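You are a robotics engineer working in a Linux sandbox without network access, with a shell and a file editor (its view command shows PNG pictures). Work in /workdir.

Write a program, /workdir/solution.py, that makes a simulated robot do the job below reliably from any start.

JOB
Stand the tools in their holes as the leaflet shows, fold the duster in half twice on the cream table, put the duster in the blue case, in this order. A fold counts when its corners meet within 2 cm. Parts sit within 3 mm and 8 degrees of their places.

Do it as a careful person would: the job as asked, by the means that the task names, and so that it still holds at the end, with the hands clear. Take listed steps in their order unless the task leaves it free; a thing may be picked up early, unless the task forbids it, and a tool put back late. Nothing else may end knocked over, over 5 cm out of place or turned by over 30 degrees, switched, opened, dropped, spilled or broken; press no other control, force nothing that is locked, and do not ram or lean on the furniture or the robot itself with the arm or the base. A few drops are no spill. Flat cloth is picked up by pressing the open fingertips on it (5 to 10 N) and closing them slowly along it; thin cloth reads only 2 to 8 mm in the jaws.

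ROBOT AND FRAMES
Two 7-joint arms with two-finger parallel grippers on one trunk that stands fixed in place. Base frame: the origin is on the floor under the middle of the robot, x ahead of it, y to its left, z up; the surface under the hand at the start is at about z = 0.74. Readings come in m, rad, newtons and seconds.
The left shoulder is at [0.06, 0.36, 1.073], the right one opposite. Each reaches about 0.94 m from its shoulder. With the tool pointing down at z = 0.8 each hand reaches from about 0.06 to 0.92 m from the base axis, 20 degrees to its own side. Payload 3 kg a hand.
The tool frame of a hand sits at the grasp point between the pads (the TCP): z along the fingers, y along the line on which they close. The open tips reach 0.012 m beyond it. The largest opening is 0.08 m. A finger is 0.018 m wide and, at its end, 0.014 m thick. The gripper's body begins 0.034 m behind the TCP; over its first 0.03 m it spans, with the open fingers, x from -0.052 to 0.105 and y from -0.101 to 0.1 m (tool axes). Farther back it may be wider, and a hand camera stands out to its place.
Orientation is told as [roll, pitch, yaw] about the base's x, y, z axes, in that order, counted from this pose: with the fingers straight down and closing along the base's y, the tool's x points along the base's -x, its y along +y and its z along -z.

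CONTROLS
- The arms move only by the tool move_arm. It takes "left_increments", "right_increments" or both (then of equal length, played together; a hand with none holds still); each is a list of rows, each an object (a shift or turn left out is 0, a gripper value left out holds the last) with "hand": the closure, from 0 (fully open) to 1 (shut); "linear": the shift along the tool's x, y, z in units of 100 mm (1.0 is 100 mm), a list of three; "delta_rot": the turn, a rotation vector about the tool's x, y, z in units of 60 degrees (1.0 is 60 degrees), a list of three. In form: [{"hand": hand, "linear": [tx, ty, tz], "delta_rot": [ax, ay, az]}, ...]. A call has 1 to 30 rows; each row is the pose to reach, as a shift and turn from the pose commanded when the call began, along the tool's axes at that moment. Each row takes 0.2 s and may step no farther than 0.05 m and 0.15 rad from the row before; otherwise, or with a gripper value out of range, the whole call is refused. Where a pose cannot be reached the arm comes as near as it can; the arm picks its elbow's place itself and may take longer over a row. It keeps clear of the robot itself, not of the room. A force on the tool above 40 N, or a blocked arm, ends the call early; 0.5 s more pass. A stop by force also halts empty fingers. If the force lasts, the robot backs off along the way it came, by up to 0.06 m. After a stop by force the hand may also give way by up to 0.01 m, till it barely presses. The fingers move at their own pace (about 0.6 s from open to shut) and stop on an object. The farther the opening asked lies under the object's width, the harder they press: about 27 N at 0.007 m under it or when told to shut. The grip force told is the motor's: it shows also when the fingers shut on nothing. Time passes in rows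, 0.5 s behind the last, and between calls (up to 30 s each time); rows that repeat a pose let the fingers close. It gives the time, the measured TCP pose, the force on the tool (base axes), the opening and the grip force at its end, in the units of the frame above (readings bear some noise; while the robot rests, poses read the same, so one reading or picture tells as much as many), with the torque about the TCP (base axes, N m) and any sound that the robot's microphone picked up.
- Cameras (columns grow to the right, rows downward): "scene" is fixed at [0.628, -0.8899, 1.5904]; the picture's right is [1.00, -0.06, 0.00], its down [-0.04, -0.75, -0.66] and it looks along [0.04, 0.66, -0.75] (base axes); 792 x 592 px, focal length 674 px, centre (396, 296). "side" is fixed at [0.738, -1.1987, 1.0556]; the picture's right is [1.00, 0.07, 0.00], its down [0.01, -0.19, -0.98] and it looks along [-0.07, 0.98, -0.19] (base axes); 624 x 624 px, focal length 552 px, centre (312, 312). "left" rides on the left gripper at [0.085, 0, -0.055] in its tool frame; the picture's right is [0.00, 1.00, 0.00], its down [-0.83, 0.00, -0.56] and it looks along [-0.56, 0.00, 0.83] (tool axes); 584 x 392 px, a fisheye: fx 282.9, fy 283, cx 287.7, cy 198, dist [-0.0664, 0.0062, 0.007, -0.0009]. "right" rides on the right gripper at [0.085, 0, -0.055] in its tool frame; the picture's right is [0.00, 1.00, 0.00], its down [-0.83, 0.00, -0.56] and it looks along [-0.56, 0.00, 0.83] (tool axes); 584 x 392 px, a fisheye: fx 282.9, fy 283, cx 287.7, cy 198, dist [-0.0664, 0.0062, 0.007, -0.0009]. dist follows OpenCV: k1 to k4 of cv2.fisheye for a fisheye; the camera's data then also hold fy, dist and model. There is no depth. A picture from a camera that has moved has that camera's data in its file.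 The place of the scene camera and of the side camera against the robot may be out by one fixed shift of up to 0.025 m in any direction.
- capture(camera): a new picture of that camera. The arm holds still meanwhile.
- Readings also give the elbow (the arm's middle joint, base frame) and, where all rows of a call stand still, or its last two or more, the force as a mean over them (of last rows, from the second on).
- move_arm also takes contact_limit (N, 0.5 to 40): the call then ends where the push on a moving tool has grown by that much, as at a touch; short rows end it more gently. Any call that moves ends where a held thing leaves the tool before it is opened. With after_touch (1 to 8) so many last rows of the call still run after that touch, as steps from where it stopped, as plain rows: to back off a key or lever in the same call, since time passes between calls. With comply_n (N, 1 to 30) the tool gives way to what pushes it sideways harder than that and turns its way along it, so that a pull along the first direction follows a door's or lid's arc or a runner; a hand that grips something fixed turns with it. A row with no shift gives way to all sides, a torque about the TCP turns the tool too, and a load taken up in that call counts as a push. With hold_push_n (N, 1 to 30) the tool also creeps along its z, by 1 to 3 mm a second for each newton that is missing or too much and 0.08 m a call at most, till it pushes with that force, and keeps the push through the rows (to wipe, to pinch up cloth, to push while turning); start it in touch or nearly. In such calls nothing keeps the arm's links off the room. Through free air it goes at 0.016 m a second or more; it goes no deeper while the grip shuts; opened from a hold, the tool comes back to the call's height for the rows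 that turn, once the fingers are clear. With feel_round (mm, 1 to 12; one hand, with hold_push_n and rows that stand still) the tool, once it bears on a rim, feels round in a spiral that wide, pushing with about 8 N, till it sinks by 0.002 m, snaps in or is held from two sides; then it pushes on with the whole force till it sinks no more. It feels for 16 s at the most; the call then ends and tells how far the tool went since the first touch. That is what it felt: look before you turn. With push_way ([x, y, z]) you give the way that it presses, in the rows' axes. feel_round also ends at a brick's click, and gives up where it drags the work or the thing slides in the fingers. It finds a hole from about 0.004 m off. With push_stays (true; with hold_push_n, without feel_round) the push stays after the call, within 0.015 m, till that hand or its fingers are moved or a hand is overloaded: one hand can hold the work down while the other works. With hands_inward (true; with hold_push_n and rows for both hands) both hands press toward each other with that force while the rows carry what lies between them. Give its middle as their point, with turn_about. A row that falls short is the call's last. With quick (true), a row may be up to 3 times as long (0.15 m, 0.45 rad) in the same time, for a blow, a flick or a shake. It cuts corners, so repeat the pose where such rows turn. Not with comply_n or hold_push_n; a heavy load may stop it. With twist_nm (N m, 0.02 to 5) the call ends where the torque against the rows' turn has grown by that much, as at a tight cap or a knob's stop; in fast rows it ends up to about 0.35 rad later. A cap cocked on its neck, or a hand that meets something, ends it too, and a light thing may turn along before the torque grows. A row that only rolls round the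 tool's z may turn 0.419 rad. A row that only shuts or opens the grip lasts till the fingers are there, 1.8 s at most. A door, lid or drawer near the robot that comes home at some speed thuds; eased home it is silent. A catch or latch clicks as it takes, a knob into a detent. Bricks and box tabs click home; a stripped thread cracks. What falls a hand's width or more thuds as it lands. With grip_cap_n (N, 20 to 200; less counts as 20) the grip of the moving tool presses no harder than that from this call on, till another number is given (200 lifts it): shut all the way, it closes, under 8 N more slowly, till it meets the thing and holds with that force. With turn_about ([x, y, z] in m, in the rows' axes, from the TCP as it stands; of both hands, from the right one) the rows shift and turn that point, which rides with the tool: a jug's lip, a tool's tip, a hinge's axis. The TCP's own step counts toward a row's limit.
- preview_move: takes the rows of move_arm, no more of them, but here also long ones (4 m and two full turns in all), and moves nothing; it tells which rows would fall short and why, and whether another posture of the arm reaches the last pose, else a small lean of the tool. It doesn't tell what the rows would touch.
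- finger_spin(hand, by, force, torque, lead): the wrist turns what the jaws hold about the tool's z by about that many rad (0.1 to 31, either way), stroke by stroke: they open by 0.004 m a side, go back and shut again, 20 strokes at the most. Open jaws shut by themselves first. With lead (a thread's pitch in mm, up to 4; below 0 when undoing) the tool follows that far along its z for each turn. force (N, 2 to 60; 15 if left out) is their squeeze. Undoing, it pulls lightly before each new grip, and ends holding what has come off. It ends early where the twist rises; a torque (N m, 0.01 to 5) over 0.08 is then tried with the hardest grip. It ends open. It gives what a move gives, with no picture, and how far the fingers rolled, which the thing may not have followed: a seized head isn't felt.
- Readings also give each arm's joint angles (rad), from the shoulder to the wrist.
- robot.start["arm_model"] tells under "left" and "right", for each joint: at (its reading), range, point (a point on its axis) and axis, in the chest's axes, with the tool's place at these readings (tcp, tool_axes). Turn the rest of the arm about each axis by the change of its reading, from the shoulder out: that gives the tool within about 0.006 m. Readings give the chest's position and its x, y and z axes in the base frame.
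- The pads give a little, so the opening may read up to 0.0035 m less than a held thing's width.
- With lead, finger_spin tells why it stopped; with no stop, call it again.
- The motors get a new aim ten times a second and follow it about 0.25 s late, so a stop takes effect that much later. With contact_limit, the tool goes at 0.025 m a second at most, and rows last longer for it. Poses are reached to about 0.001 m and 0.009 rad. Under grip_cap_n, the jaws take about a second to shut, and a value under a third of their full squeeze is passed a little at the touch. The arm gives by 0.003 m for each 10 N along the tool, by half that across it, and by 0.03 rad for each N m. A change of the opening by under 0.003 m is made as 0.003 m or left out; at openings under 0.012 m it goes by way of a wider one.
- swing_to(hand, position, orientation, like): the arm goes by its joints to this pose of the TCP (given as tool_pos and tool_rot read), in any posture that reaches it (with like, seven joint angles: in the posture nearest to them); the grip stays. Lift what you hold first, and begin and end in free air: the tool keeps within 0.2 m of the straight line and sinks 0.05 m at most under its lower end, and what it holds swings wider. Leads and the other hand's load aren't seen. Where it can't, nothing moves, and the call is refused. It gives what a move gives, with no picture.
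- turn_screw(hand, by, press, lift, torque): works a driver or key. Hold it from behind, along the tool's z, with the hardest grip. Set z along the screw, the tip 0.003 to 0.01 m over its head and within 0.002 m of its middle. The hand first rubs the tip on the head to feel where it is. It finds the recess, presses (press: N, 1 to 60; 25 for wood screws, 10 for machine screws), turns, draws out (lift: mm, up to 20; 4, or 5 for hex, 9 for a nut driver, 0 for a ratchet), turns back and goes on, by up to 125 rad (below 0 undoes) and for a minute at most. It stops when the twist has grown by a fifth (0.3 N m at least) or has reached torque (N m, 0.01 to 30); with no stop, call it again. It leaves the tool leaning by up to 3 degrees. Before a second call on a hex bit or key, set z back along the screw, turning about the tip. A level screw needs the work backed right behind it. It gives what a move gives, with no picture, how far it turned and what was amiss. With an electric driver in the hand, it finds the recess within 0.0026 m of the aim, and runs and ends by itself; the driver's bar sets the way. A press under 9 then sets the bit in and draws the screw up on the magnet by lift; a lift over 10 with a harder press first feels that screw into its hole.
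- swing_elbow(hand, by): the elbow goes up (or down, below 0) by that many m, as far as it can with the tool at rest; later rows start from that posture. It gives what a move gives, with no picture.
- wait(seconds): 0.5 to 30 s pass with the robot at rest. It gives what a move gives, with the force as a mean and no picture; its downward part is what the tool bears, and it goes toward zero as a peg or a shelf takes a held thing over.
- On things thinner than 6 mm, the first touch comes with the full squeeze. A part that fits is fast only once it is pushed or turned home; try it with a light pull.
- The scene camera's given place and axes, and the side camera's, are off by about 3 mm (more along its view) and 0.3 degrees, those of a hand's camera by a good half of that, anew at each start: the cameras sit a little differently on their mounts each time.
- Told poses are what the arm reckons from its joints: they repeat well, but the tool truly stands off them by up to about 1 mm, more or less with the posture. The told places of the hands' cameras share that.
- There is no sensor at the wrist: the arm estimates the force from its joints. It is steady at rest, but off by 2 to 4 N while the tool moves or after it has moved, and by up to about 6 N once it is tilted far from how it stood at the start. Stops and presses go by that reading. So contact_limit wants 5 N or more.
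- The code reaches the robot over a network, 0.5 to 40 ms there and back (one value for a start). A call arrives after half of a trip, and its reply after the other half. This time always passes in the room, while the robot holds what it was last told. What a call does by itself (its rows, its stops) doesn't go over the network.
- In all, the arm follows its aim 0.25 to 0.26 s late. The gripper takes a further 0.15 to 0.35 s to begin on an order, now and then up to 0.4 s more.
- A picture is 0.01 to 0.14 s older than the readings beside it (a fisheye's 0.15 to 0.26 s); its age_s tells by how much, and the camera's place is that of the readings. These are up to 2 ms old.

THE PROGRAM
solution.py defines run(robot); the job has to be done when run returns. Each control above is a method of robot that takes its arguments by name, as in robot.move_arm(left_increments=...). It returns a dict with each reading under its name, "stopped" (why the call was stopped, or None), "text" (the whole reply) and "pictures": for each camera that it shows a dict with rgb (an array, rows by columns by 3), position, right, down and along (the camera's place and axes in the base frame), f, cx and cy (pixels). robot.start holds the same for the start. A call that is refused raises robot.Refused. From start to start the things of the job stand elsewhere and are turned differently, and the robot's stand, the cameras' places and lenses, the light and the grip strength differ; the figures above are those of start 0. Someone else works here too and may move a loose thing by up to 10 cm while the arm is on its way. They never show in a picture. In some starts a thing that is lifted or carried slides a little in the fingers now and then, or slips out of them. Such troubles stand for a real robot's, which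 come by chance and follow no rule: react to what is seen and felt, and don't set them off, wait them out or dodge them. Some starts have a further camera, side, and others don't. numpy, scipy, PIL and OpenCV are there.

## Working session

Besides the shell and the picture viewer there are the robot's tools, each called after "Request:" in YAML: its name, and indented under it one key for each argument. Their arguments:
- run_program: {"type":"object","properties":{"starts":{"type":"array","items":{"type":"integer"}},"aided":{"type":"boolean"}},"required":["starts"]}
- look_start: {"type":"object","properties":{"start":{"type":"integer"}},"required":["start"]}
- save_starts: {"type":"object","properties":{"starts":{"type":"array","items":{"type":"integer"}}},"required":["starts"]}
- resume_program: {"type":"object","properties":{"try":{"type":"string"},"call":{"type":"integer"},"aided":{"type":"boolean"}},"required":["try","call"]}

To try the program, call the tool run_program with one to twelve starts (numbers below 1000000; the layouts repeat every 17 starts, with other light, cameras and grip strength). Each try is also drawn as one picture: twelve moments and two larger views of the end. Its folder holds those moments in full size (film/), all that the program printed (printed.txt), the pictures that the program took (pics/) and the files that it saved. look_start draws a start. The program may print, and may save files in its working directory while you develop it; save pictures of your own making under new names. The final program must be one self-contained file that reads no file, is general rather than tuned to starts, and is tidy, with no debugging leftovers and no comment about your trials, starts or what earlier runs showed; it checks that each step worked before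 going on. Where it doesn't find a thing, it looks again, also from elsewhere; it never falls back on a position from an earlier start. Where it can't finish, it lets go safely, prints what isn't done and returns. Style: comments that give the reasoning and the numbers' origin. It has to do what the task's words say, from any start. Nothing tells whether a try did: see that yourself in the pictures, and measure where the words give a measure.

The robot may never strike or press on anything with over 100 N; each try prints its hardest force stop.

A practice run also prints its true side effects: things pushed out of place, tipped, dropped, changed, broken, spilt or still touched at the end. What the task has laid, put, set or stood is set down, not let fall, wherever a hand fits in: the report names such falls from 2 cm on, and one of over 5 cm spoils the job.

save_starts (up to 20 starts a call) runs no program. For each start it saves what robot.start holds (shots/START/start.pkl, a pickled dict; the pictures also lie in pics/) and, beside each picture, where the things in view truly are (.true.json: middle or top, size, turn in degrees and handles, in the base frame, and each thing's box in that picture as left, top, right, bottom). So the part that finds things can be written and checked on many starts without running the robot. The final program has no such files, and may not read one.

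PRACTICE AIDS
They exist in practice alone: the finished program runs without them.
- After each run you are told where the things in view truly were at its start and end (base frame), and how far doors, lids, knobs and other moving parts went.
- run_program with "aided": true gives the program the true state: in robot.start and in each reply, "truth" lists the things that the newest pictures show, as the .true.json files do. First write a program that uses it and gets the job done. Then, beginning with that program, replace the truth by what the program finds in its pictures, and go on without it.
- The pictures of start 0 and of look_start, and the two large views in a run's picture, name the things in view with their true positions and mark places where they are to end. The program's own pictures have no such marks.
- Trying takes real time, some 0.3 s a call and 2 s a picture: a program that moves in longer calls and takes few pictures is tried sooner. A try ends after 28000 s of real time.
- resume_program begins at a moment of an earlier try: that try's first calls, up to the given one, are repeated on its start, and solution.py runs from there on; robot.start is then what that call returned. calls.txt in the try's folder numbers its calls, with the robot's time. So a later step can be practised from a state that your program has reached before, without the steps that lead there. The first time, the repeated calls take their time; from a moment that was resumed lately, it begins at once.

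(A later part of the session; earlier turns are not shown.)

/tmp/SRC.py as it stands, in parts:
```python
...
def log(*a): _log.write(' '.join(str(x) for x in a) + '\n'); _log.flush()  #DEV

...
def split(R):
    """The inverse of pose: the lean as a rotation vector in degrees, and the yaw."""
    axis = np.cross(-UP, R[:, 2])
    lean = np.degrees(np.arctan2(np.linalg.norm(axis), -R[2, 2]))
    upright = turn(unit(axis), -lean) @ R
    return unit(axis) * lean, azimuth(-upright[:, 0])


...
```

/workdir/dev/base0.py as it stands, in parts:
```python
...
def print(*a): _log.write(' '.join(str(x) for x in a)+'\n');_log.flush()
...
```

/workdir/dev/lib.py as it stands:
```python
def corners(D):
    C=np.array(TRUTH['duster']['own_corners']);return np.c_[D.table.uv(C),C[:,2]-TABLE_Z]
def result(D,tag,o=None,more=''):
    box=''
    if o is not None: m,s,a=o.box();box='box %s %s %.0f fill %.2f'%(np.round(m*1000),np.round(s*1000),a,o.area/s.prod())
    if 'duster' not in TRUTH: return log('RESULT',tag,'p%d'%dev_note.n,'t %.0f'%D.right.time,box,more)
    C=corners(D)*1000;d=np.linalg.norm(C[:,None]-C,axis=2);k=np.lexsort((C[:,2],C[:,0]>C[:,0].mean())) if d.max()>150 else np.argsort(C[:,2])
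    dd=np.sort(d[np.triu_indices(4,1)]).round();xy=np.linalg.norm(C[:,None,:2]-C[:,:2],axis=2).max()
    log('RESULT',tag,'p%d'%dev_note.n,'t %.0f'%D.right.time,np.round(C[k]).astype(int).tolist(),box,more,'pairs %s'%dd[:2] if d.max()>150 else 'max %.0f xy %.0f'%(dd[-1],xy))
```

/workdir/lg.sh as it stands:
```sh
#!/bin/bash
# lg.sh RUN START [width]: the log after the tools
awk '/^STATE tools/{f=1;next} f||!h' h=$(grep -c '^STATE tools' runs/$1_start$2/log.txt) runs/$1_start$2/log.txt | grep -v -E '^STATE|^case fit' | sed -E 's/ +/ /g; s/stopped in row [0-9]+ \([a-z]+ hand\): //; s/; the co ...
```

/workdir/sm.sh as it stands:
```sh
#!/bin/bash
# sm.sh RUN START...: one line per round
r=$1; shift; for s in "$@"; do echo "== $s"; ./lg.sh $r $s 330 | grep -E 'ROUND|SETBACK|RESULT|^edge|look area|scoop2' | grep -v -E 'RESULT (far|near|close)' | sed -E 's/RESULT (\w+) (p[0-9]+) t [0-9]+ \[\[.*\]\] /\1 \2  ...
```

View /workdir/v/a.png

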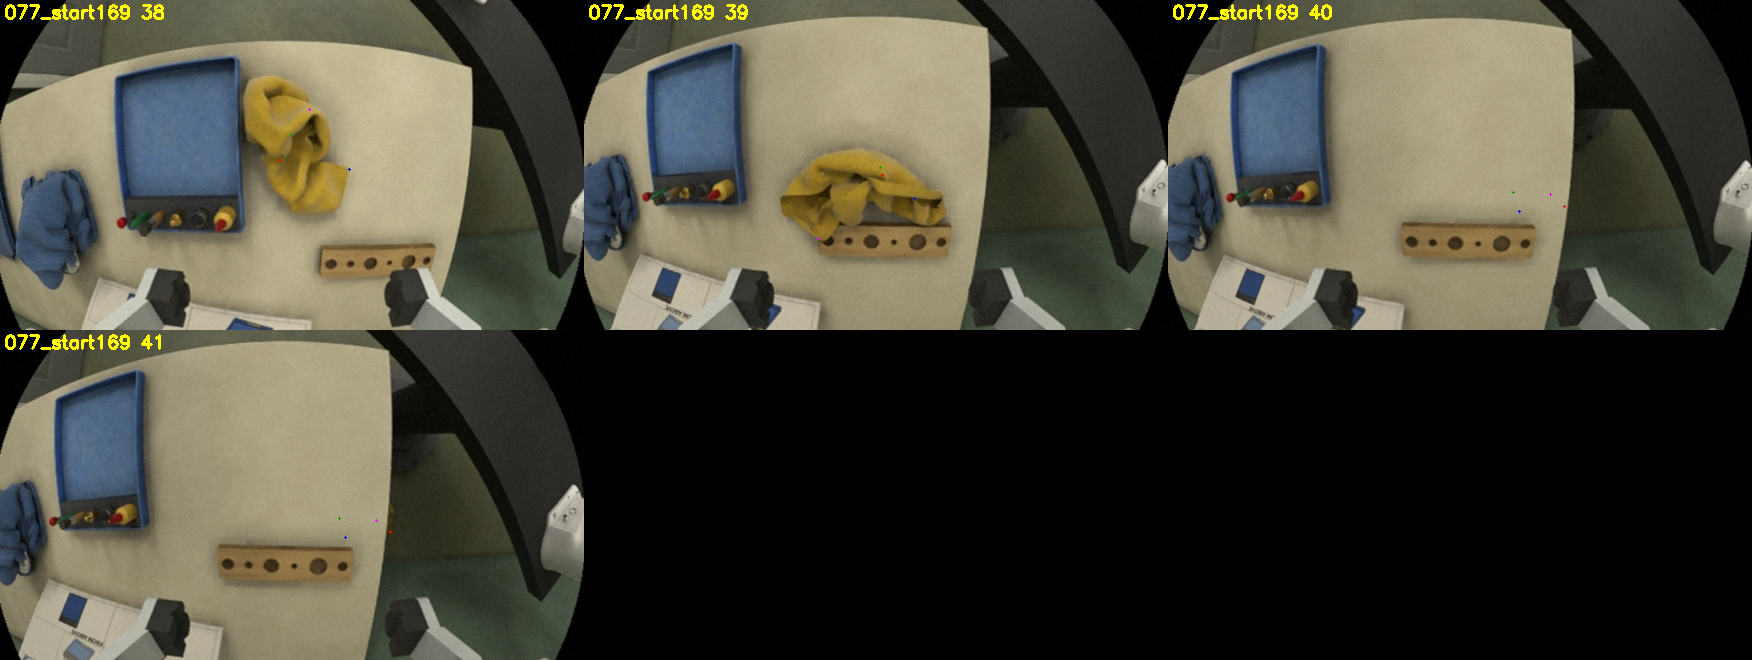

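```bash
cd /workdir; ls runs/077_start169 | grep -v pkl; ls runs/077_start169/film; grep -n -i -E 'thud|sound|heard|left the' runs/077_start169/log.txt runs/077_start169/printed.txt | head; cat src/10_motion.py | sed -n 1,273p
```

```text
calls.txt
film
film.png
log.txt
pics
printed.txt
solution.py
00_0s.png
01_48s.png
02_125s.png
03_201s.png
04_322s.png
05_520s.png
06_794s.png
07_979s.png
08_1207s.png
09_1484s.png
10_2026s.png
11_2319s.png
import pickle  #DEV
import itertools

import cv2
import numpy as np
from scipy import ndimage, optimize
from scipy.spatial.transform import Rotation

_log = open('log.txt', 'w')  #DEV
np.set_printoptions(precision=4, suppress=True, linewidth=200)  #DEV
def log(*a): _log.write(' '.join(str(x) for x in a) + '\n'); _log.flush()  #DEV

# ----------------------------------------------------------------------------
# Geometry. Lengths are in m, angles in degrees, points in the base frame.
# ----------------------------------------------------------------------------

UP = np.array([0.0, 0.0, 1.0])
TABLE_Z = 0.74                                  # from the task
TOOL_DOWN = np.diag([-1.0, 1.0, -1.0])          # the tool's axes at [0, 0, 0]
SHOULDER = {'left': np.array([0.06, 0.36, 1.073]),
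            'right': np.array([0.06, -0.36, 1.073])}
HAND_CAMERA = np.array([0.085, 0.0, -0.055])    # in the tool frame
MAX_OPENING = 0.08
TIP = 0.012                                     # fingertips beyond the TCP


class Setback(Exception):
    """A step did not work; the caller looks again and repeats it."""


def unit(v):
    v = np.asarray(v, float)
    return v / max(np.linalg.norm(v), 1e-12)


def at(p, z):
    """The point over or under p at height z."""
    return np.array([p[0], p[1], z])


def level(v):
    return at(v, 0.0)


def span(a, b):
    """Distance seen from above."""
    return float(np.hypot(a[0] - b[0], a[1] - b[1]))


def heading(angle):
    return np.array([np.cos(np.radians(angle)), np.sin(np.radians(angle)), 0.0])


def azimuth(v):
    return float(np.degrees(np.arctan2(v[1], v[0])))


def wrap(angle, about=0.0, period=360.0):
    return (angle - about + period / 2) % period - period / 2 + about


def turn(axis, angle):
    return Rotation.from_rotvec(np.asarray(axis, float) * np.radians(angle)).as_matrix()


def angle_between(A, B):
    return float(np.degrees(Rotation.from_matrix(A.T @ B).magnitude()))


def pose(yaw, lean=0.0, roll=0.0):
    """Fingers down with the camera looking towards yaw; then leant so that they point
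    that way (about the line on which they close), and rolled so that they point to the left."""
    return turn(heading(yaw), roll) @ turn(heading(yaw - 90), lean) @ turn(UP, yaw) @ TOOL_DOWN


def split(R):
    """The inverse of pose: the lean as a rotation vector in degrees, and the yaw."""
    axis = np.cross(-UP, R[:, 2])
    lean = np.degrees(np.arctan2(np.linalg.norm(axis), -R[2, 2]))
    upright = turn(unit(axis), -lean) @ R
    return unit(axis) * lean, azimuth(-upright[:, 0])


# ----------------------------------------------------------------------------
# Moving the arms
# ----------------------------------------------------------------------------

class Arm:
    """One arm. Moves are planned from the measured pose, so that what a stop or
    a push has left between the commanded and the true pose does not add up."""

    def __init__(self, robot, side):
        self.robot, self.side, self.shoulder = robot, side, SHOULDER[side]
        self.mirror = 1 if side == 'right' else -1      # the left arm is the right one's mirror image
        self.other = None

    def read(self, reply):
        side = self.side
        self.p = np.array(reply[side + '_tool_pos'])
        self.R = Rotation.from_euler('xyz', reply[side + '_tool_rot']).as_matrix() @ TOOL_DOWN
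        self.width = reply[side + '_width']
        self.force = np.array(reply[side + '_ft_force'])
        self.joints = np.array(reply[side + '_joint angles'])
        self.stopped = reply['stopped']
        self.text = reply['text']
        self.time = reply['time']  #DEV
        self.elbow = np.array(reply[side + '_elbow'])  #DEV

    def note(self, reply):
        self.read(reply)
        self.other.read(reply)

    def bearing(self, p):
        return azimuth(np.asarray(p) - self.shoulder)

    def wrist_turn(self, yaw, p):
        """The yaw against the arm's own direction. By arm_model the last joint
        allows -119 to 209 degrees of it; the angle is wrapped in the gap."""
        return wrap(self.mirror * (yaw - self.bearing(p)), 45.0)

    def yaw_free(self, yaw, p):
        return -100.0 <= self.wrist_turn(yaw, p) <= 190.0

    def stretch(self, p, R):
        """The wrist's distance from the shoulder. By arm_model the wrist lies 0.207 m
        behind the TCP and 0.088 m beside it, and the elbow allows 0.212 to 0.719 m."""
        d = np.asarray(p) - 0.207 * R[:, 2] - self.shoulder
        along = d @ R[:, 2]
        return np.hypot(along, np.linalg.norm(d - along * R[:, 2]) - 0.088)

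    def reaches(self, p, R):
        return 0.23 < self.stretch(p, R) < 0.704      # with some reserve at both ends

    def leant(self, p, R):
        """R, leant away from the shoulder or towards it as little as it takes to reach p."""
        axis = np.cross(heading(self.bearing(p)), UP) * (1 if self.stretch(p, R) > 0.5 else -1)
        for lean in range(61):
            if self.reaches(p, turn(axis, lean) @ R):
                break
        return turn(axis, lean) @ R

    def leg(self, start, goal, step, count=1):
        """Rows (place, axes, opening) from one pose to the next. Lean and yaw are
        blended apart, so the wrist never turns through the gap in its range."""
        (p0, R0), (p1, R1, opening) = start[:2], goal
        p1 = p0 if p1 is None else np.asarray(p1, float)
        R1 = R0 if R1 is None else R1
        (lean0, yaw0), (lean1, yaw1) = split(R0), split(R1)
        spin = wrap(yaw1 - yaw0)
        if abs(spin) > 20:
            spin = (self.mirror * (self.wrist_turn(yaw1, p1) - self.wrist_turn(yaw0, p0))
                    + wrap(self.bearing(p1) - self.bearing(p0)))
        # A row may turn by 8.6 degrees and shift by 0.05 m at most.
        count = max(count, int(np.ceil(np.linalg.norm(p1 - p0) / step)),
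                    int(np.ceil((abs(spin) + np.linalg.norm(lean1 - lean0)) / 8.0)))
        rows = []
        for s in np.arange(1, count + 1) / count:
            lean = Rotation.from_rotvec(lean0 + s * (lean1 - lean0), degrees=True).as_matrix()
            rows.append((p0 + s * (p1 - p0), lean @ pose(yaw0 + s * spin), opening))
        return rows

    def plan(self, goals, step):
        rows = [(self.p, self.R)]
        for goal in goals:
            rows += self.leg(rows[-1], goal[:3], step, goal[3])
        return rows[1:]

    def increments(self, rows, start):
        p0, R0 = start[:2]
        out = []
        for p, R, opening in rows:
            row = {'linear': (R0.T @ (p - p0) / 0.1).tolist(),
                   'delta_rot': (Rotation.from_matrix(R0.T @ R).as_rotvec(degrees=True) / 60).tolist()}
            if opening is not None:
                row['hand'] = float(np.clip(1 - opening / MAX_OPENING, 0, 1))
            out.append(row)
        return out

    def go(self, *goals, step=0.045, **options):
        """Through the goals in turn (see to); a Setback unless the last is reached."""
        if not play({self: self.plan(goals, step)}, **options):
            raise Setback(f'the {self.side} arm did not get where it should')

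    def attempt(self, *goals, step=0.045, **options):
        """The same for moves that may end at a touch: True if they ran through."""
        return play({self: self.plan(goals, step)}, **options)

    def swing(self, p, R):
        """By the joints, into the plain posture with the elbow up."""
        like = [np.radians(self.mirror * self.bearing(p)), 0.3, 0, 2.2, 0, 0.7,
                -np.radians(self.wrist_turn(split(R)[1], p))]
        angles = Rotation.from_matrix(R @ TOOL_DOWN).as_euler('xyz')
        try:
            self.note(self.robot.swing_to(hand=self.side, position=[float(x) for x in p],
                                          orientation=[float(x) for x in angles],
                                          like=[float(x) for x in like]))
        except self.robot.Refused as refusal:
            raise Setback(f'the {self.side} arm cannot swing: {refusal}')
        log(f'[{self.time:.0f}] swing', self.side, self.p, self.joints, self.stopped)  #DEV

    def rise(self, z=0.95):
        """Straight up, as far as the arm gets in a few tries."""
        for _ in range(4):
            if self.p[2] > z - 0.02 or self.attempt(to(at(self.p, z)), step=0.025):
                break

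    def unwind(self):
        """The arm picks its posture row by row, and over many moves it may wind itself up."""
        if abs(self.joints[2]) > 0.7 or abs(self.joints[4]) > 0.7:
            self.swing(self.p, self.R)

    def raise_elbow(self):
        """The arm picks its elbow's place itself and lets it sag to the side over time."""
        try:
            self.note(self.robot.swing_elbow(hand=self.side, by=0.3))
        except self.robot.Refused:
            pass    # it is as high as it gets

    def wait(self, seconds):
        self.note(self.robot.wait(seconds=seconds))

    def picture(self):
        """A hand camera's picture is up to 0.26 s old, so the arm settles first."""
        self.wait(0.5)
        reply = self.robot.capture(camera=self.side)
        dev_note(self, reply)  #DEV
        return reply['pictures'][self.side]


def to(p=None, R=None, opening=None, rows=1):
    """A goal: place, axes and opening (None keeps each), in at least so many rows."""
    return p, R, opening, rows


def play(plans, **options):
    """Sends rows of one or both arms, 30 to a call. True if all were reached."""
    arms = list(plans)
    count = len(plans[arms[0]])
    starts = {arm: (arm.p, arm.R) for arm in arms}
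    for first in range(0, count, 30):
        parts = {arm: plans[arm][first:first + 30] for arm in arms}
        rows = {arm.side + '_increments': arm.increments(parts[arm], starts[arm]) for arm in arms}
        try:
            arms[0].note(arms[0].robot.move_arm(**rows, **options))
        except arms[0].robot.Refused as refusal:
            raise Setback(f'a move was refused: {refusal}')
        starts = {arm: parts[arm][-1] for arm in arms}
        for arm in arms:
            off = np.linalg.norm(arm.p - starts[arm][0])
            short = off > 0.012 or angle_between(arm.R, starts[arm][1]) > 6
            if (short and not options) or (arm.stopped and 'contact_limit' not in options): log(f'[{arm.time:.0f}] !', arm.side, 'p', arm.p, 'off', arm.p - starts[arm][0], 'ang %.1f' % angle_between(arm.R, starts[arm][1]), 'q', arm.joints, 'F', arm.force, ' '.join(l for l in arm.text.split('\n') if 'short' in l)[:200] if not arm.stopped else arm.stopped[:160])  #DEV
            if arm.stopped or (short and 'hold_push_n' not in options):
                return False
    return True


def together(goals, step=0.045, **options):
    """Both arms through their goals, leg by leg in step. True if all were reached."""
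    plans = {arm: [(arm.p, arm.R)] for arm in goals}
    for legs in zip(*goals.values()):
        legs = dict(zip(goals, legs))
        count = max(len(arm.leg(plans[arm][-1], g[:3], step, g[3])) for arm, g in legs.items())
        for arm, g in legs.items():
            plans[arm] += arm.leg(plans[arm][-1], g[:3], step, count)
    return play({arm: rows[1:] for arm, rows in plans.items()}, **options)


TRUTH = {}  #DEV
def dev_note(arm, reply):  #DEV
    T = {t['name']: t for t in reply.get('truth', [])}; TRUTH.update(T)  #DEV
    dev_note.n = getattr(dev_note, 'n', 0) + 1  #DEV
    pickle.dump((reply['pictures'][arm.side], T, arm.p, arm.R), open('p%03d.pkl' % dev_note.n, 'wb'))  #DEV
dev_note.n = 0  #DEV
```

```bash
cd /workdir; for s in 167 168 170 171 172 173; do N=45 ./sm.sh 077 $s | cut -c1-230; done
```

```text
== 167
p39 0.24 p41 0.23 p42 0.15 
 413 p44 0.11 p45 0.14 
 443 p46 0.28 e False 0.227 
 498 p47 0.38 e False 0.187 ! left lost 
 575 p48 0.26 e False 0.204 
 627 p49 0.95 e False 0.302 
 684 p50 0.90 e False 0.278 
 739 p51 0.99 p52 0.50 fold1 p52 [305 157] -1 fill 0.90 pairs [11 14] ! corners do not meet 
 823 p56 0.50 e False 0.280 
 869 p57 1.01 p58 0.52 fold1 p58 [310 158] 1 fill 0.92 pairs [16 23] ! corners do not meet 
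 945 p61 0.52 e False 0.293 
 998 p62 0.62 e False 0.199 
 1065 p63 0.88 e False 0.270 
 1125 p64 0.99 p65 0.51 fold1 p65 [304 158] 1 fill 0.91 pairs [11 18] landed p71 max 9 xy 7 p72 0.26 fold2 p72 [156 154] 0 fill 0.93 max 9 xy 8 p76 0.25 case p76 [150 151] 2 fill 0.95 max 9 xy 5 SETBACK AGAIN 
 1307 p79 0.26 p80 0.26 
 1333 p81 0.34 e False 0.226 
 1383 p82 0.65 e True 0.292 
 1436 p83 1.00 p84 0.52 fold1 p84 [306 156] 1 fill 0.93 pairs [3 5] landed p90 max 13 xy 12 p91 0.26 fold2 p91 [156 158] 0 fill 0.91 max 13 xy 13 p95 0.25 case p95 [150 152] 0 fill 0.96 max 10 xy 8 SETBACK AGAIN 
 1619 p98 0.27 p99 0.26 
 1645 p100 0.29 e False 0.189 
 1696 p101 0.64 e False 0.212 
 1757 p102 0.86 e False 0.276 
 1817 p103 1.00 p104 0.51 fold1 p104 [296 158] 1 fill 0.93 pairs [2 8] landed p110 max 19 xy 4 p111 0.23 fold2 p111 [138 152] -1 fill 0.94 max 10 xy 5 p115 0.25 case p115 [146 152] 0 fill 0.96 max 17 xy 8 SETBACK AGAIN 
 1999 p118 0.26 p119 0.26 
 2026 p120 0.32 e False 0.192 
 2084 p121 0.32 e False 0.191 
 2138 p122 0.32 e False 0.251 
 2194 p123 0.43 e False 0.302 
 2251 p124 0.40 e False 0.234 

== 168
p29 0.28 p31 0.15 p32 0.13 
 316 p34 0.06 p35 0.13 
 344 p36 0.22 p37 0.19 e False 0.190 
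 415 p38 0.58 e False 0.225 
 489 p39 0.95 p40 0.51 fold1 p40 [300 160] 0 fill 0.91 pairs [21 26] ! corners do not meet 
 568 p44 0.50 e False 0.284 
 624 p45 0.96 e False 0.279 
 678 p46 0.99 p47 0.51 fold1 p47 [304 157] 1 fill 0.92 pairs [ 9 14] ! corners do not meet 
 756 p50 0.51 e False 0.288 
 811 p51 0.64 e False 0.201 
 876 p52 0.90 e False 0.274 
 951 p53 1.01 p54 0.52 fold1 p54 [303 156] 1 fill 0.94 pairs [5 5] landed p60 max 14 xy 13 p61 0.25 fold2 p61 [154 154] 0 fill 0.92 max 14 xy 13 p65 0.25 case p65 [150 149] 2 fill 0.96 max 11 xy 10 SETBACK AGAIN 
 1142 p68 0.27 p69 0.26 
 1179 p70 0.27 e False 0.251 
 1245 p71 0.44 e False 0.226 
 1321 p72 0.67 e False 0.240 
 1379 p73 0.62 e False 0.257 
 1436 p74 1.00 p75 0.50 fold1 p75 [307 156] 1 fill 0.90 pairs [10 26] ! corners do not meet 
 1522 p79 0.50 e False 0.276 
 1580 p80 1.01 p81 0.51 fold1 p81 [299 156] 0 fill 0.94 pairs [3 7] landed p87 max 14 xy 10 p88 0.25 fold2 p88 [147 152] -2 fill 0.94 max 15 xy 11 p92 0.25 case p92 [150 148] 0 fill 0.97 max 11 xy 5 SETBACK AGAIN 
 1771 p95 0.26 p96 0.26 
 1801 p97 0.34 e False 0.258 
 1858 p98 0.48 e False 0.222 
 1924 p99 0.97 p100 0.51 fold1 p100 [303 159] 1 fill 0.91 pairs [ 4 14] landed p106 max 11 xy 8 p107 0.25 fold2 p107 [156 154] 0 fill 0.91 max 8 xy 7 p111 0.25 case p111 [148 150] 0 fill 0.97 max 9 xy 6 p116 0.25 home p116 max 10 

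== 170
p31 0.19 p33 0.14 p34 0.14 
 366 p36 0.07 p37 0.15 
 393 p38 0.18 p39 0.17 
 426 p40 0.30 e False 0.234 
 479 p41 0.44 e False 0.232 
 535 p42 0.88 e True 0.295 
 594 p43 0.99 p44 0.51 fold1 p44 [302 159] 0 fill 0.91 pairs [ 3 12] landed p50 max 14 xy 10 p51 0.22 fold2 p51 [132 150] 0 fill 0.97 max 14 xy 9 p55 0.24 case p55 [147 154] 10 fill 0.93 max 18 xy 16 ! corners do not meet 
 786 p58 0.27 p59 0.25 
 826 p60 0.37 e False 0.249 
 879 p61 0.63 e False 0.240 
 937 p62 0.93 p63 0.50 fold1 p63 [308 160] 0 fill 0.87 pairs [17 23] ! first fold is not a plain strip 
 999 p64 0.50 e False 0.290 
 1047 p65 0.98 p66 0.51 fold1 p66 [312 157] 1 fill 0.90 pairs [16 21] ! corners do not meet 
 1122 p69 0.51 e False 0.287 
 1172 p70 0.64 e False 0.200 
 1234 p71 0.86 e False 0.272 
 1288 p72 0.85 e False 0.312 stuck 
 1352 p73 0.52 e False 0.236 
 1408 p74 0.53 e False 0.236 
 1466 p75 0.51 e False 0.229 
 1525 p76 0.53 e False 0.238 
 1587 p77 0.52 e False 0.227 
 1642 p78 0.54 e False 0.255 
 1706 p79 0.44 e False 0.215 
 1761 p80 0.81 e True 0.291 
 1815 p81 0.95 p82 0.51 fold1 p82 [308 160] 1 fill 0.89 pairs [ 9 21] ! corners do not meet 
 1902 p86 0.50 e False 0.278 
 1950 p87 1.00 p88 0.51 fold1 p88 [308 157] 1 fill 0.91 pairs [ 6 11] landed p94 max 17 xy 16 p95 0.24 fold2 p95 [148 148] 2 fill 0.94 max 13 xy 11 ! corners do not meet 
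 2077 p98 0.24 p99 0.25 
 2114 p100 0.32 e False 0.199 
 2174 p101 0.37 e False 0.231 
 2230 p102 0.46 e False 0.278 

== 171
p44 0.20 p46 0.15 p47 0.15 
 512 p51 0.08 p52 0.15 
 538 p53 0.14 p54 0.13 
 574 p55 0.32 e False 0.233 
 632 p56 0.77 e False 0.268 ! right lost 
 696 p57 0.78 e False 0.243 stuck 
 752 p58 0.97 p59 0.51 fold1 p59 [301 157] 0 fill 0.93 pairs [ 5 21] ! corners do not meet 
 828 p62 0.51 e False 0.280 
 890 p63 1.00 p64 0.51 fold1 p64 [305 155] 1 fill 0.93 pairs [10 16] ! corners do not meet 
 965 p68 0.51 e False 0.276 ! left lost 
 1025 p69 0.27 e False 0.261 
 1088 p70 0.39 e False 0.223 
 1142 p71 0.44 e False 0.243 
 1193 p72 0.90 e True 0.279 
 1248 p73 0.98 e False 0.290 
 1302 p74 1.00 p75 0.52 fold1 p75 [306 154] 0 fill 0.95 pairs [3 6] landed p81 max 18 xy 8 p82 0.24 fold2 p82 [145 150] -1 fill 0.94 max 15 xy 7 p86 0.25 case p86 [151 153] -9 fill 0.94 max 18 xy 7 SETBACK AGAIN 
 1484 p89 0.27 p90 0.26 
 1531 p91 0.23 e False 0.217 
 1581 p92 0.31 e False 0.203 ! left lost 
 1651 p93 0.22 e False 0.225 
 1701 p94 0.74 e False 0.281 
 1761 p95 0.96 p96 0.52 fold1 p96 [306 157] 0 fill 0.92 pairs [13 21] ! corners do not meet 
 1836 p99 0.51 e False 0.278 
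 1888 p100 1.00 p101 0.52 fold1 p101 [302 157] 0 fill 0.94 pairs [ 5 11] landed p107 max 9 xy 9 p108 0.25 fold2 p108 [152 150] 0 fill 0.93 max 9 xy 8 p112 0.25 case p112 [151 153] -12 fill 0.93 max 9 xy 6 p117 0.25 home p117 max 1

== 172
p29 0.20 p31 0.19 p32 0.19 
 305 p34 0.08 p35 0.19 
 330 p36 0.16 p37 0.14 
 365 p38 0.31 e False 0.258 
 418 p39 0.82 e False 0.268 
 473 p40 0.99 e False 0.288 
 524 p41 1.00 p42 0.51 fold1 p42 [302 157] 1 fill 0.92 pairs [ 7 10] landed p48 max 19 xy 4 p49 0.25 fold2 p49 [146 152] -2 fill 0.95 max 17 xy 3 p53 0.25 case p53 [150 151] 4 fill 0.94 max 16 xy 4 SETBACK AGAIN 
 710 p56 0.26 p57 0.26 
 738 p58 0.34 e False 0.218 
 789 p59 0.45 e False 0.205 
 839 p60 0.85 e False 0.256 
 887 p61 0.84 e False 0.262 stuck 
 952 p62 0.99 p63 0.51 fold1 p63 [300 158] 1 fill 0.92 pairs [ 6 35] ! corners do not meet 
 1027 p67 0.51 e False 0.282 
 1082 p68 0.99 p69 0.51 fold1 p69 [304 157] 1 fill 0.92 pairs [2 8] landed p75 max 8 xy 8 p76 0.25 fold2 p76 [148 154] 0 fill 0.94 max 8 xy 8 p80 0.24 case p80 [146 154] 0 fill 0.93 max 10 xy 8 SETBACK AGAIN 
 1264 p83 0.26 p84 0.25 
 1291 p85 0.28 e False 0.204 
 1344 p86 0.39 e False 0.191 
 1396 p87 0.76 e False 0.204 
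 1453 p88 0.85 e True 0.290 
 1505 p89 1.00 p90 0.51 fold1 p90 [302 157] 1 fill 0.93 pairs [ 4 27] ! corners do not meet 
 1584 p94 0.51 e False 0.276 
 1638 p95 1.00 p96 0.52 fold1 p96 [300 168] 0 fill 0.89 pairs [24 40] ! first fold is not a plain strip 
 1718 p97 0.52 e False 0.288 
 1768 p98 0.50 e False 0.208 
 1826 p99 0.48 e False 0.208 
 1886 p100 0.42 e False 0.286 
 1939 p101 0.87 e True 0.298 
 2003 p102 1.01 p103 0.52 fold1 p103 [302 156] 1 fill 0.94 pairs [2 3] landed p109 max 13 xy 5 p110 0.25 fold2 p110 [150 154] 0 fill 0.94 max 12 xy 5 p114 0.25 case p114 [148 152] 0 fill 0.95 max 14 xy 8 p119 0.25 home p119 max 14

== 173
p29 0.29 p31 0.24 p32 0.19 
 310 p34 0.10 p35 0.19 
 334 p36 0.25 e False 0.224 
 392 p37 0.40 e False 0.197 
 452 p38 0.38 e False 0.240 
 514 p39 0.86 e False 0.254 
 582 p40 0.95 p41 0.51 fold1 p41 [306 161] 1 fill 0.89 pairs [ 5 18] landed p47 max 23 xy 13 p48 0.24 fold2 p48 [146 150] -1 fill 0.94 max 22 xy 13 ! corners do not meet 
 717 p51 0.25 
 751 p52 0.19 e False 0.207 
 813 p53 0.33 e False 0.237 
 876 p54 0.30 e False 0.236 
 931 p55 0.53 e False 0.258 
 993 p56 0.69 e False 0.203 
 1050 p57 0.82 e False 0.274 
 1117 p58 0.99 e False 0.284 
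 1179 p59 1.00 p60 0.52 fold1 p60 [312 156] 0 fill 0.92 pairs [12 14] ! corners do not meet 
 1262 p64 0.52 e False 0.280 
 1325 p65 0.98 p66 0.53 fold1 p66 [314 158] 0 fill 0.91 pairs [24 31] ! first fold is not a plain strip 
 1389 p67 0.52 e False 0.299 
 1447 p68 0.62 e False 0.198 
 1509 p69 0.89 e False 0.264 
 1562 p70 1.01 p71 0.52 fold1 p71 [304 157] 1 fill 0.94 pairs [ 6 25] ! corners do not meet 
 1642 p75 0.52 e False 0.282 
 1700 p76 1.01 p77 0.52 fold1 p77 [304 154] 0 fill 0.95 pairs [12 13] ! corners do not meet 
 1786 p81 0.52 e False 0.288 
 1851 p82 1.01 p83 0.52 fold1 p83 [308 156] 1 fill 0.93 pairs [ 8 24] ! corners do not meet 
 1932 p87 0.52 e False 0.282 
 1990 p88 1.00 p89 0.54 fold1 p89 [323 166] -1 fill 0.87 pairs [36 55] ! first fold is not a plain strip 
 2059 p90 0.54 e False 0.270 
 2127 p91 0.63 e False 0.246 
 2182 p92 0.67 e False 0.255 
 2246 p93 0.98 p94 0.52 fold1 p94 [310 157] 1 fill 0.91 pairs [ 6 15] landed p100 max 25 xy 21 p101 0.26 fold2 p101 [156 159] 1 fill 0.88 max 29 xy 29 ! corners do not meet 
```

```bash
cd /workdir; cat > gt.py <<'E'
"""gt.py RUNS: gates against the truth"""
import sys,re,glob,ast,numpy as np
rows=[]
for r in sys.argv[1:]:
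  for f in sorted(glob.glob(f'runs/{r}_*/log.txt')):
    for l in open(f):
        m=re.match(r'RESULT close(\w) p(\d+) t (\d+) (\[\[.*?\]\]) .*first p(\d+) est (\[\[.*?\]\]) hid (.*) gap (\d+) h (-?\d+) (.*)',l)
        if not m: continue
        k,C,est,gap,h=m[1],np.array(ast.literal_eval(m[4])),np.array(ast.literal_eval(m[6])),int(m[8]),int(m[9])
        if k=='S':
            C=C[np.argsort(np.linalg.norm(C[:,:2]-est[0],axis=1))[:2]]
            if est[0][0]<50:k='N'
        d=np.linalg.norm(C[:,None]-C,axis=2).max();xy=np.linalg.norm(C[:,None,:2]-C[:,:2],axis=2).max()
        z=C[:,2].max()-(6 if k=='C' else 0)*0
        rows.append((k,f.split('/')[1][4:].replace('start',''),int(m[5]),gap,h,round(xy),int(z),round(d),int(C[:,2].min())))
for k in 'SNTC':
    print('==',k,'start pic: gap h | xy ztop 3D')
    print('; '.join(f'{s} {p}: {g} {h} | {xy} {z} {d}' for kk,s,p,g,h,xy,z,d,z0 in sorted(rows,key=lambda r:r[3]) if kk==k))
E
python gt.py 077
```

```text
== S start pic: gap h | xy ztop 3D
171 76: 0 5 | 1 4 3; 172 104: 0 4 | 3 2 3; 173 84: 0 8 | 5 6 7; 173 95: 0 8 | 5 5 6; 167 105: 1 4 | 2 2 2; 168 82: 1 7 | 1 8 7; 172 64: 1 3 | 4 5 6; 172 91: 1 5 | 1 5 4; 173 72: 1 5 | 1 7 6; 174 75: 1 7 | 3 5 5; 168 41: 2 -4 | 27 5 27; 170 45: 2 0 | 3 2 3; 167 85: 3 9 | 2 9 3; 168 55: 3 10 | 4 11 5; 175 66: 3 11 | 1 11 10; 178 47: 3 5 | 2 3 3; 167 66: 4 12 | 2 12 11; 168 48: 4 18 | 12 17 14; 170 83: 4 14 | 8 12 9; 171 102: 4 9 | 4 10 5; 172 43: 4 12 | 4 13 10; 174 47: 4 14 | 2 14 10; 183 57: 4 4 | 3 5 5; 168 101: 5 11 | 3 11 4; 175 44: 5 15 | 11 16 12; 175 91: 5 10 | 3 9 9; 183 91: 6 15 | 5 16 16; 170 89: 7 8 | 8 9 11; 172 70: 7 1 | 7 1 7; 178 74: 7 5 | 9 13 15; 167 53: 8 7 | 9 8 12; 174 68: 8 9 | 6 5 6; 176 48: 8 6 | 8 4 9; 176 97: 8 8 | 8 5 8; 173 42: 9 4 | 4 3 5; 174 95: 9 9 |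 9 11 9; 178 94: 9 16 | 5 17 14; 168 76: 10 2 | 10 2 10; 171 65: 10 7 | 9 5 10; 173 61: 11 2 | 13 1 13; 173 78: 11 7 | 12 4 12; 176 76: 11 15 | 10 16 18; 171 60: 13 16 | 9 20 21; 183 45: 13 15 | 8 15 9; 183 86: 13 12 | 12 9 14; 176 43: 14 4 | 14 10 17; 167 59: 16 1 | 16 7 16; 171 97: 17 12 | 15 16 21; 170 67: 18 7 | 21 6 22; 176 71: 33 19 | 9 18 9
== N start pic: gap h | xy ztop 3D
167 107: 4 0 | 5 -3 9; 172 72: 4 0 | 1 5 2; 183 59: 4 0 | 10 7 11; 183 93: 4 0 | 2 7 12; 167 68: 5 0 | 4 11 18; 168 57: 5 0 | 1 0 5; 170 91: 5 0 | 4 11 6; 172 45: 5 0 | 4 0 7; 172 106: 5 0 | 0 -3 2; 175 46: 5 0 | 3 3 15; 176 78: 5 0 | 5 -1 6; 178 49: 5 0 | 1 -6 6; 174 97: 6 0 | 4 -4 4; 168 84: 7 0 | 1 -7 3; 173 44: 7 0 | 6 9 18; 175 93: 7 0 | 5 -7 6; 176 99: 7 0 | 3 12 5; 178 76: 7 0 | 4 11 4; 176 50: 8 0 | 8 3 8; 170 47: 9 0 | 7 10 12; 171 78: 9 0 | 7 1 7; 174 49: 9 0 | 2 9 18; 167 87: 10 0 | 4 -2 5; 168 103: 10 0 | 8 12 14; 171 104: 10 0 | 6 11 11; 173 97: 10 0 | 6 18 15; 174 77: 10 0 | 7 6 7; 175 68: 12 0 | 12 1 13; 168 43: 13 0 | 9 16 21; 170 85: 15 0 | 18 17 22; 171 67: 15 0 | 14 2 16; 173 86: 15 0 | 12 16 24; 168 78: 16 0 | 16 9 26; 172 93: 16 0 | 16 16 27; 174 70: 16 0 | 6 -9 6; 178 96: 17 0 | 11 13 18; 173 74: 18 0 | 13 18 25; 167 55: 19 0 | 11 -5 14; 173 80: 19 0 | 10 4 13; 172 66: 30 0 | 15 23 35; 173 63: 40 0 | 13 18 14
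== T start pic: gap h | xy ztop 3D
167 112: 4 12 | 5 10 10; 174 82: 5 15 | 5 13 13; 168 108: 6 10 | 7 11 8; 171 83: 6 14 | 7 15 15; 172 111: 6 12 | 6 12 12; 172 50: 7 18 | 2 19 17; 174 54: 7 18 | 8 16 17; 167 73: 8 12 | 8 10 9; 168 89: 8 13 | 12 12 15; 175 98: 8 8 | 6 9 9; 170 52: 9 6 | 9 11 14; 172 77: 9 7 | 8 6 8; 175 73: 9 15 | 9 16 16; 178 54: 9 14 | 3 13 12; 167 92: 10 10 | 12 8 12; 183 98: 11 17 | 7 20 20; 175 51: 12 18 | 13 17 16; 176 104: 12 3 | 9 6 10; 168 62: 13 9 | 14 6 14; 171 109: 13 10 | 9 8 9; 183 64: 13 8 | 10 11 13; 176 83: 14 15 | 9 14 14; 178 81: 14 14 | 12 12 13; 170 96: 15 10 | 11 13 13; 173 49: 15 17 | 13 20 22; 176 55: 15 8 | 15 15 19; 174 102: 18 13 | 20 10 21; 173 102: 24 1 | 29 6 29
== C start pic: gap h | xy ztop 3D
168 66: 4 10 | 9 11 11; 168 112: 4 10 | 6 15 9; 175 77: 4 12 | 5 20 15; 178 58: 4 12 | 6 17 13; 167 77: 5 10 | 6 12 9; 171 87: 5 15 | 7 22 18; 172 54: 5 17 | 4 22 16; 175 55: 5 19 | 11 25 17; 175 102: 5 10 | 6 14 11; 176 108: 5 4 | 6 10 7; 167 96: 6 11 | 8 13 10; 168 93: 6 12 | 5 16 11; 172 115: 6 12 | 8 16 14; 174 58: 6 12 | 5 17 11; 174 86: 6 13 | 6 18 14; 183 102: 6 11 | 4 23 18; 167 116: 7 17 | 8 21 17; 171 113: 8 10 | 6 13 9; 172 81: 9 5 | 8 12 10; 176 87: 9 16 | 8 20 16; 183 68: 9 3 | 11 13 13; 178 85: 10 11 | 7 15 12; 170 56: 15 6 | 16 15 18
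```

```bash
cd /workdir; cat rs.py dev/state.py; cat src/20_view.py src/40_bench.py; grep STATE runs/077_start169/log.txt | cut -c1-200
```

```text
"""rs.py MAIN TAG TRY[:time]...: builds solution.py to resume with the last STATE TAG of each TRY before that time"""
import sys,re,os
main,tag=sys.argv[1:3];states=[]
for a in sys.argv[3:]:
    tr,*t=a.split(':');S=[eval(l.split(' ',2)[2]) for l in open(f'runs/{tr}/log.txt') if l.startswith(f'STATE {tag} ')]
    S=[s for s in S if not t or s['time']<float(t[0])+1][-1];S['tag']=tag;S['time']=float(t[0]) if t else S['time'];states.append(S)
    print(tr,[l[:30].strip() for l in open(f'runs/{tr}/calls.txt') if any(abs(float(x)-S['time'])<0.06 for x in re.findall(r'\d+\.\d+',l[:40]))])
os.system(f'./build.sh "dev/lib.py {main}"');s=open('solution.py').read().replace('STATE=None','STATE='+repr(states));open('solution.py','w').write(s)

STATE=None
def mark(b,tag,home=None):
    c=lambda x:x and [float(x.centre[0]),float(x.centre[1]),float(x.yaw)]
    t=lambda x:[float(x.corner[0]),float(x.corner[1]),float(x.yaw)]
    b.right.wait(0.5)
    log('STATE',tag,repr(dict(time=float(b.right.time),table=t(b.table),leaflet=b.leaflet and t(b.leaflet.frame),case=c(b.case),home=c(home),mount=b.mount['right'].round(5).tolist(),
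        tint={k:None if v is None else [float(x) for x in v] for k,v in b.tint.items()})))
def start(robot):
    b=Bench(robot)
    if STATE:
        S=min(STATE,key=lambda s:abs(s['time']-robot.start['time']));b.table=Table(S['table'][:2],S['table'][2]);b.leaflet=S['leaflet'] and Leaflet(S['leaflet'][:2],S['leaflet'][2]);b.case=Case(*S['case'])
        b.mount['right']=np.array(S['mount']);b.tint={k:None if v is None else np.array(v,np.float32) for k,v in S['tint'].items()}
        D=DusterStep(b)
        if S['home']: D.home=Case(*S['home'])
        return b,D,S['tag']
    v=b.survey();b.find_case(v);b.calibrate();ToolStep(b).run();D=DusterStep(b);mark(b,'tools',D.home);return b,D,'tools'


# ----------------------------------------------------------------------------
# Pictures
# ----------------------------------------------------------------------------

# Colours as measured in hand-camera pictures: ln(red/green) and ln(blue/green)
# against the table's, which cancels cast and shading, and ln(brightness) against
# the table's. Each is (lowest, highest, softness of these bounds).
ANY = (-9, 9, 1)
COLOURS = {
    'table': ((-0.03, 0.04, 0.02), (-0.07, 0.06, 0.03), (-0.7, 9, 0.1)),
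    'paper': ((-0.03, 0.0, 0.015), (0.065, 0.11, 0.015), (-0.35, 9, 0.1)),
    'yellow': ((0.06, 0.32, 0.04), (-3, -0.56, 0.07), ANY),
    'brass': ((0.07, 0.27, 0.04), (-0.85, -0.44, 0.06), (-1.1, 9, 0.2)),
    'wood': ((0.19, 0.32, 0.03), (-0.6, -0.33, 0.05), ANY),
    'block': ((0.11, 0.2, 0.02), (-0.36, -0.2, 0.04), (-0.9, 9, 0.2)),
    'steel': ((-0.03, 0.16, 0.04), (-0.3, 0.03, 0.06), (-1.0, 9, 0.2)),
    'dark': ((-0.06, 0.08, 0.04), (-0.08, 0.16, 0.06), (-2.2, -1.1, 0.15)),
    'red': ((0.7, 9, 0.15), (-0.6, 0.5, 0.1), ANY),
    'green': ((-9, -0.55, 0.12), (-1.2, -0.25, 0.1), ANY),
    'blue': ((-1.2, -0.2, 0.04), (0.33, 9, 0.05), ANY),
    'foam': ((-0.13, 0.02, 0.03), (0.08, 0.26, 0.04), (-9, -0.6, 0.12)),
}


class View:
    """A picture of a hand's camera (a fisheye), with the camera's place."""

    def __init__(self, picture, opening=MAX_OPENING, mount=np.zeros(6), tint=None):
        self.picture = picture
        self.rgb = picture['rgb'].astype(np.float32)
        self.correct(mount)
        self.clear = self._clear_of_hand(opening)
        smooth = cv2.GaussianBlur(self.rgb, (0, 0), 0.7) + 4    # the 4 tames grain in the dark
        self.ln = np.log(smooth)
        ratio, brightness = self.ln[..., [0, 2]] - self.ln[..., [1]], smooth.mean(-1)
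        clear = self.clear > 0
        if tint is None:    # in a view from high up most of what is bright is the table
            tint = np.median(ratio[clear & (brightness > 0.7 * np.percentile(brightness[clear], 95))], 0)
        self.tint, ratio = tint, ratio - tint
        # The exposure changes from picture to picture; the table is the yardstick.
        table = clear & (abs(ratio[..., 0]) < 0.04) & (abs(ratio[..., 1]) < 0.08)
        white = np.percentile(brightness[table], 80) if table.sum() > 1500 else 0
        white = max(white, np.percentile(brightness[clear], 80))
        self.features = ratio[..., 0], ratio[..., 1], np.log(brightness / white)
        self._maps = {}

    def _clear_of_hand(self, opening):
        """1 where neither the fingers, the palm nor the lens's black rim show."""
        rows, columns = self.rgb.shape[:2]
        ray = self.ray(np.dstack(np.meshgrid(np.arange(columns), np.arange(rows)))) @ self.axes
        tilt = np.radians(34)   # the camera looks this far from the tool's z towards the fingers
        inward = ray[..., 1] * np.cos(tilt) + ray[..., 2] * np.sin(tilt)
        ahead = ray[..., 2] * np.cos(tilt) - ray[..., 1] * np.sin(tilt)
        hidden = ray[..., 2] < np.cos(np.radians(60))
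        for face in (0.011, 0.0, -0.011):
            length = (HAND_CAMERA[0] - face) / np.maximum(inward, 1e-6)
            out, z = abs(length * ray[..., 0]) - opening / 2, HAND_CAMERA[2] + length * ahead
            hidden |= (z < TIP + 0.003) & (out > -0.004) & (out < 0.02 + 0.7 * (TIP - z))
        return (~hidden & (z > -0.023)).astype(np.float32)

    def colour(self, name):
        """Per pixel, from 0 to 1, how well it fits one of COLOURS."""
        if name not in self._maps:
            beyond = sum((np.maximum(np.maximum(low - f, f - high), 0) / soft) ** 2
                         for f, (low, high, soft) in zip(self.features, COLOURS[name]))
            self._maps[name] = (np.exp(-beyond / 2) * self.clear).astype(np.float32)
        return self._maps[name]

    def correct(self, mount):
        """Applies the mount's error: a shift (m) and a turn (rad) in the camera's axes."""
        axes = np.array([self.picture[k] for k in ('right', 'down', 'along')], float).T
        self.position = np.asarray(self.picture['position'], float) + axes @ mount[:3]
        self.axes = axes @ Rotation.from_rotvec(mount[3:]).as_matrix()

    def _bend(self, angle):
        k, a2 = self.picture['dist'], angle * angle
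        return angle * (1 + a2 * (k[0] + a2 * (k[1] + a2 * (k[2] + a2 * k[3]))))

    def pixel(self, points):
        c = self.picture
        d = (np.asarray(points, float) - self.position) @ self.axes
        r = np.hypot(d[..., 0], d[..., 1]) + 1e-12
        scale = self._bend(np.minimum(np.arctan2(r, d[..., 2]), 1.4)) / r
        return np.stack([c['cx'] + c['f'] * scale * d[..., 0],
                         c['cy'] + c['fy'] * scale * d[..., 1]], -1)

    def ray(self, pixels):
        c = self.picture
        xy = (np.asarray(pixels, float) - [c['cx'], c['cy']]) / [c['f'], c['fy']]
        r = np.linalg.norm(xy, axis=-1, keepdims=True) + 1e-12
        table = np.linspace(0, 1.4, 200)
        angle = np.interp(r, self._bend(table), table)
        return np.concatenate([xy / r * np.sin(angle), np.cos(angle)], -1) @ self.axes.T

    def on_plane(self, pixels, z):
        ray = self.ray(pixels)
        return self.position + ray * ((z - self.position[2]) / ray[..., 2])[..., None]

    def sample(self, image, pixels):
        """Bilinear values of an image of the picture's size, 0 outside it."""
        flat = np.asarray(pixels, np.float32).reshape(-1, 2)
        rows = np.resize(flat, (-(-len(flat) // 1024), 1024, 2))    # remap limits a side's length
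        values = cv2.remap(image, rows, None, cv2.INTER_LINEAR)
        return values.reshape(-1, *image.shape[2:])[:len(flat)].reshape(
            np.shape(pixels)[:-1] + image.shape[2:])

    def read(self, image, points):
        return self.sample(image, self.pixel(points))


# ----------------------------------------------------------------------------
# The workplace: both arms and what is known of the table and the case
# ----------------------------------------------------------------------------

TRAVEL_Z = 0.90     # with the TCP here, an empty hand clears the tallest tool (top at 0.83)
WALL_V = 0.635      # the table is this deep and stands against the wall
# The box that the task gives for the hand is mostly air. Its parts as pictures show them, in
# the tool frame, as (lowest x, highest x, half width, z at which each begins): the palm, its
# thicker back, a small box behind it and the camera.
HAND_PARTS = ((-0.025, 0.025, 0.101, -0.034), (-0.034, 0.034, 0.101, -0.058),
              (-0.054, 0.0, 0.035, -0.04), (0.0, 0.104, 0.02, -0.036))
HULL = np.vstack([[(x, y, z) for *xs, half, front in HAND_PARTS for x in np.linspace(*xs, 3)
                   for y in np.linspace(-half, half, 7) for z in (front, -0.07, -0.10)],
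                  *(0.06 * ring(12) - back * UP for back in (0.15, 0.2, 0.25))])     # the wrist


class Bench:
    def __init__(self, robot):
        self.robot = robot
        self.left, self.right = Arm(robot, 'left'), Arm(robot, 'right')
        self.left.other, self.right.other = self.right, self.left
        self.left.note(robot.start)
        self.mount = {'left': np.zeros(6), 'right': np.zeros(6)}
        self.tint = {'left': None, 'right': None}
        self.table = self.case = self.leaflet = None

    def view(self, arm):
        picture = arm.picture()
        view = View(picture, arm.width, self.mount[arm.side], self.tint[arm.side])
        self.tint[arm.side] = view.tint
        return view

    def room(self, p, R):
        """The hand's distance from the tall things: the leaflet and the wall."""
        if self.leaflet is None:
            return 1.0
        points = p + HULL @ R.T
        return min(self.leaflet.distance(points).min(), WALL_V - self.table.uv(points)[:, 1].max())

    def travel(self, arm, p, R, opening=None, over=TRAVEL_Z):
        """Up, across and down, so that the hand passes over everything on the table.
        If it would brush the leaflet or the wall, it does its turning further in front."""
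        z = max(over, min(arm.p[2], p[2]))
        up = [to(at(arm.p, z))] if arm.p[2] < z - 0.01 else []
        down = [to(at(p, z), R, opening)] if p[2] < z - 0.01 else []
        routes = [up + down + [to(p, R, opening)]]
        if self.leaflet is not None:
            front = self.table.point(0.12, 0.25, z)
            routes.append(up + [to(front), to(front, R)] + down + [to(p, R, opening)])
        routes = [[to(q, arm.leant(q, S), w) for q, S, w in arm.plan(goals, 0.045)] for goals in routes]
        try:
            arm.go(*max(routes, key=lambda goals: min(0.005, *(self.room(*goal[:2]) for goal in goals))), step=0.046)
        except Setback:
            # The arm picks its elbow's place itself and may have wound itself up. A swing may sink by 0.05 m.
            if arm.stopped:
                raise
            arm.rise()
            if arm.p[2] < 0.85:
                raise
            arm.swing(at(p, z + 0.05), R)
            arm.go(to(p, R, opening))

    def look(self, camera, yaw, lean=-18.0):
        """A view with the right hand's camera at the given place. At a lean of -18 it
        looks nearly straight down, with the fingers out of the picture's middle."""
        arm, R = self.right, pose(yaw, lean)
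        for _ in range(3):
            R = arm.leant(camera - R @ HAND_CAMERA, pose(yaw, lean))
        self.travel(arm, camera - R @ HAND_CAMERA, R)
        return self.view(arm)

    def park_left(self):
        """In front of its own shoulder, out of the other arm's way and its pictures."""
        arm = self.left
        arm.go(to(at(arm.p, max(arm.p[2], 1.0))), to(arm.shoulder + [0.36, -0.06, 0.06], pose(-10)))

    def survey(self):
        """Finds the table's corner from high over the space that both arms reach."""
        self.park_left()
        for camera in ([0.44, -0.22, 1.25], [0.50, -0.10, 1.20], [0.40, -0.34, 1.30]):
            self.tint['right'] = None
            view = self.look(np.array(camera), 45)
            rough = find_table(view)
            self.table = rough and fit_table([view], rough)
            if self.table:
                return view
        raise Setback('the table was not found')

    def find_case(self, view=None):
        """Looks for the case all over the table, then measures it from over its middle."""
        table = self.table
        for u, v in ((0.25, 0.10), (0.40, 0.05), (0.10, 0.05)):
            view = view or self.look(table.point(u, v, 1.2), table.yaw + 90)
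            case, score = find_case(view, table.grid((-0.1, 0.8), (-0.1, 0.7), 0.004), np.arange(0, 360, 4))
            log('case', case.centre, case.yaw, score)  #DEV
            if score > 0.5 and self.measure_case(case):
                return
            view = None
        raise Setback('the blue case was not found')

    def measure_case(self, case):
        yaw = self.right.bearing(case.centre) + 20
        case, contrast = fit_case(self.look(at(case.centre, 1.02), yaw), case)
        log('case fit', case.centre, '%.1f %.2f' % (case.yaw, contrast), TRUTH.get('blue case', {}).get('centre'), TRUTH.get('blue case', {}).get('yaw'))  #DEV
        if contrast > 0.55:
            self.case = case
        return contrast > 0.55

    def calibrate(self):
        """The holes leave 1 mm of play, less than the camera's mounting error; seen
        with the hand turned three ways they give that error."""
        arm, sightings = self.right, []
        middle = self.case.holes().mean(0)
        yaws = sorted((self.case.yaw + 90 * k for k in range(4)), key=lambda a: arm.wrist_turn(a, middle))
        for yaw in [a for a in yaws if arm.yaw_free(a, middle)][:3]:
            view = self.look(at(middle, 0.95), yaw)
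            holes = find_holes(view, self.case, list(range(len(TOOLS))))
            if len(holes) >= 4:
                sightings.append((view, holes))
        if len(sightings) < 3:
            raise Setback('the holes of the case did not show')
        self.mount['right'], self.case = calibrate(sightings, self.case)

    def get_bearings(self):
        self.find_case(self.survey())
        self.calibrate()
STATE tools {'time': 232.7, 'table': [0.1921456630493681, -0.2025183309569283, -44.7835547324083], 'leaflet': [0.6862633133311552, -0.06086536864510533, -53.08524529595805], 'case': [0.450986547582192
STATE room {'time': 296.5, 'table': [0.1921456630493681, -0.2025183309569283, -44.7835547324083], 'leaflet': [0.6862633133311552, -0.06086536864510533, -53.08524529595805], 'case': [0.6183931981794744
```

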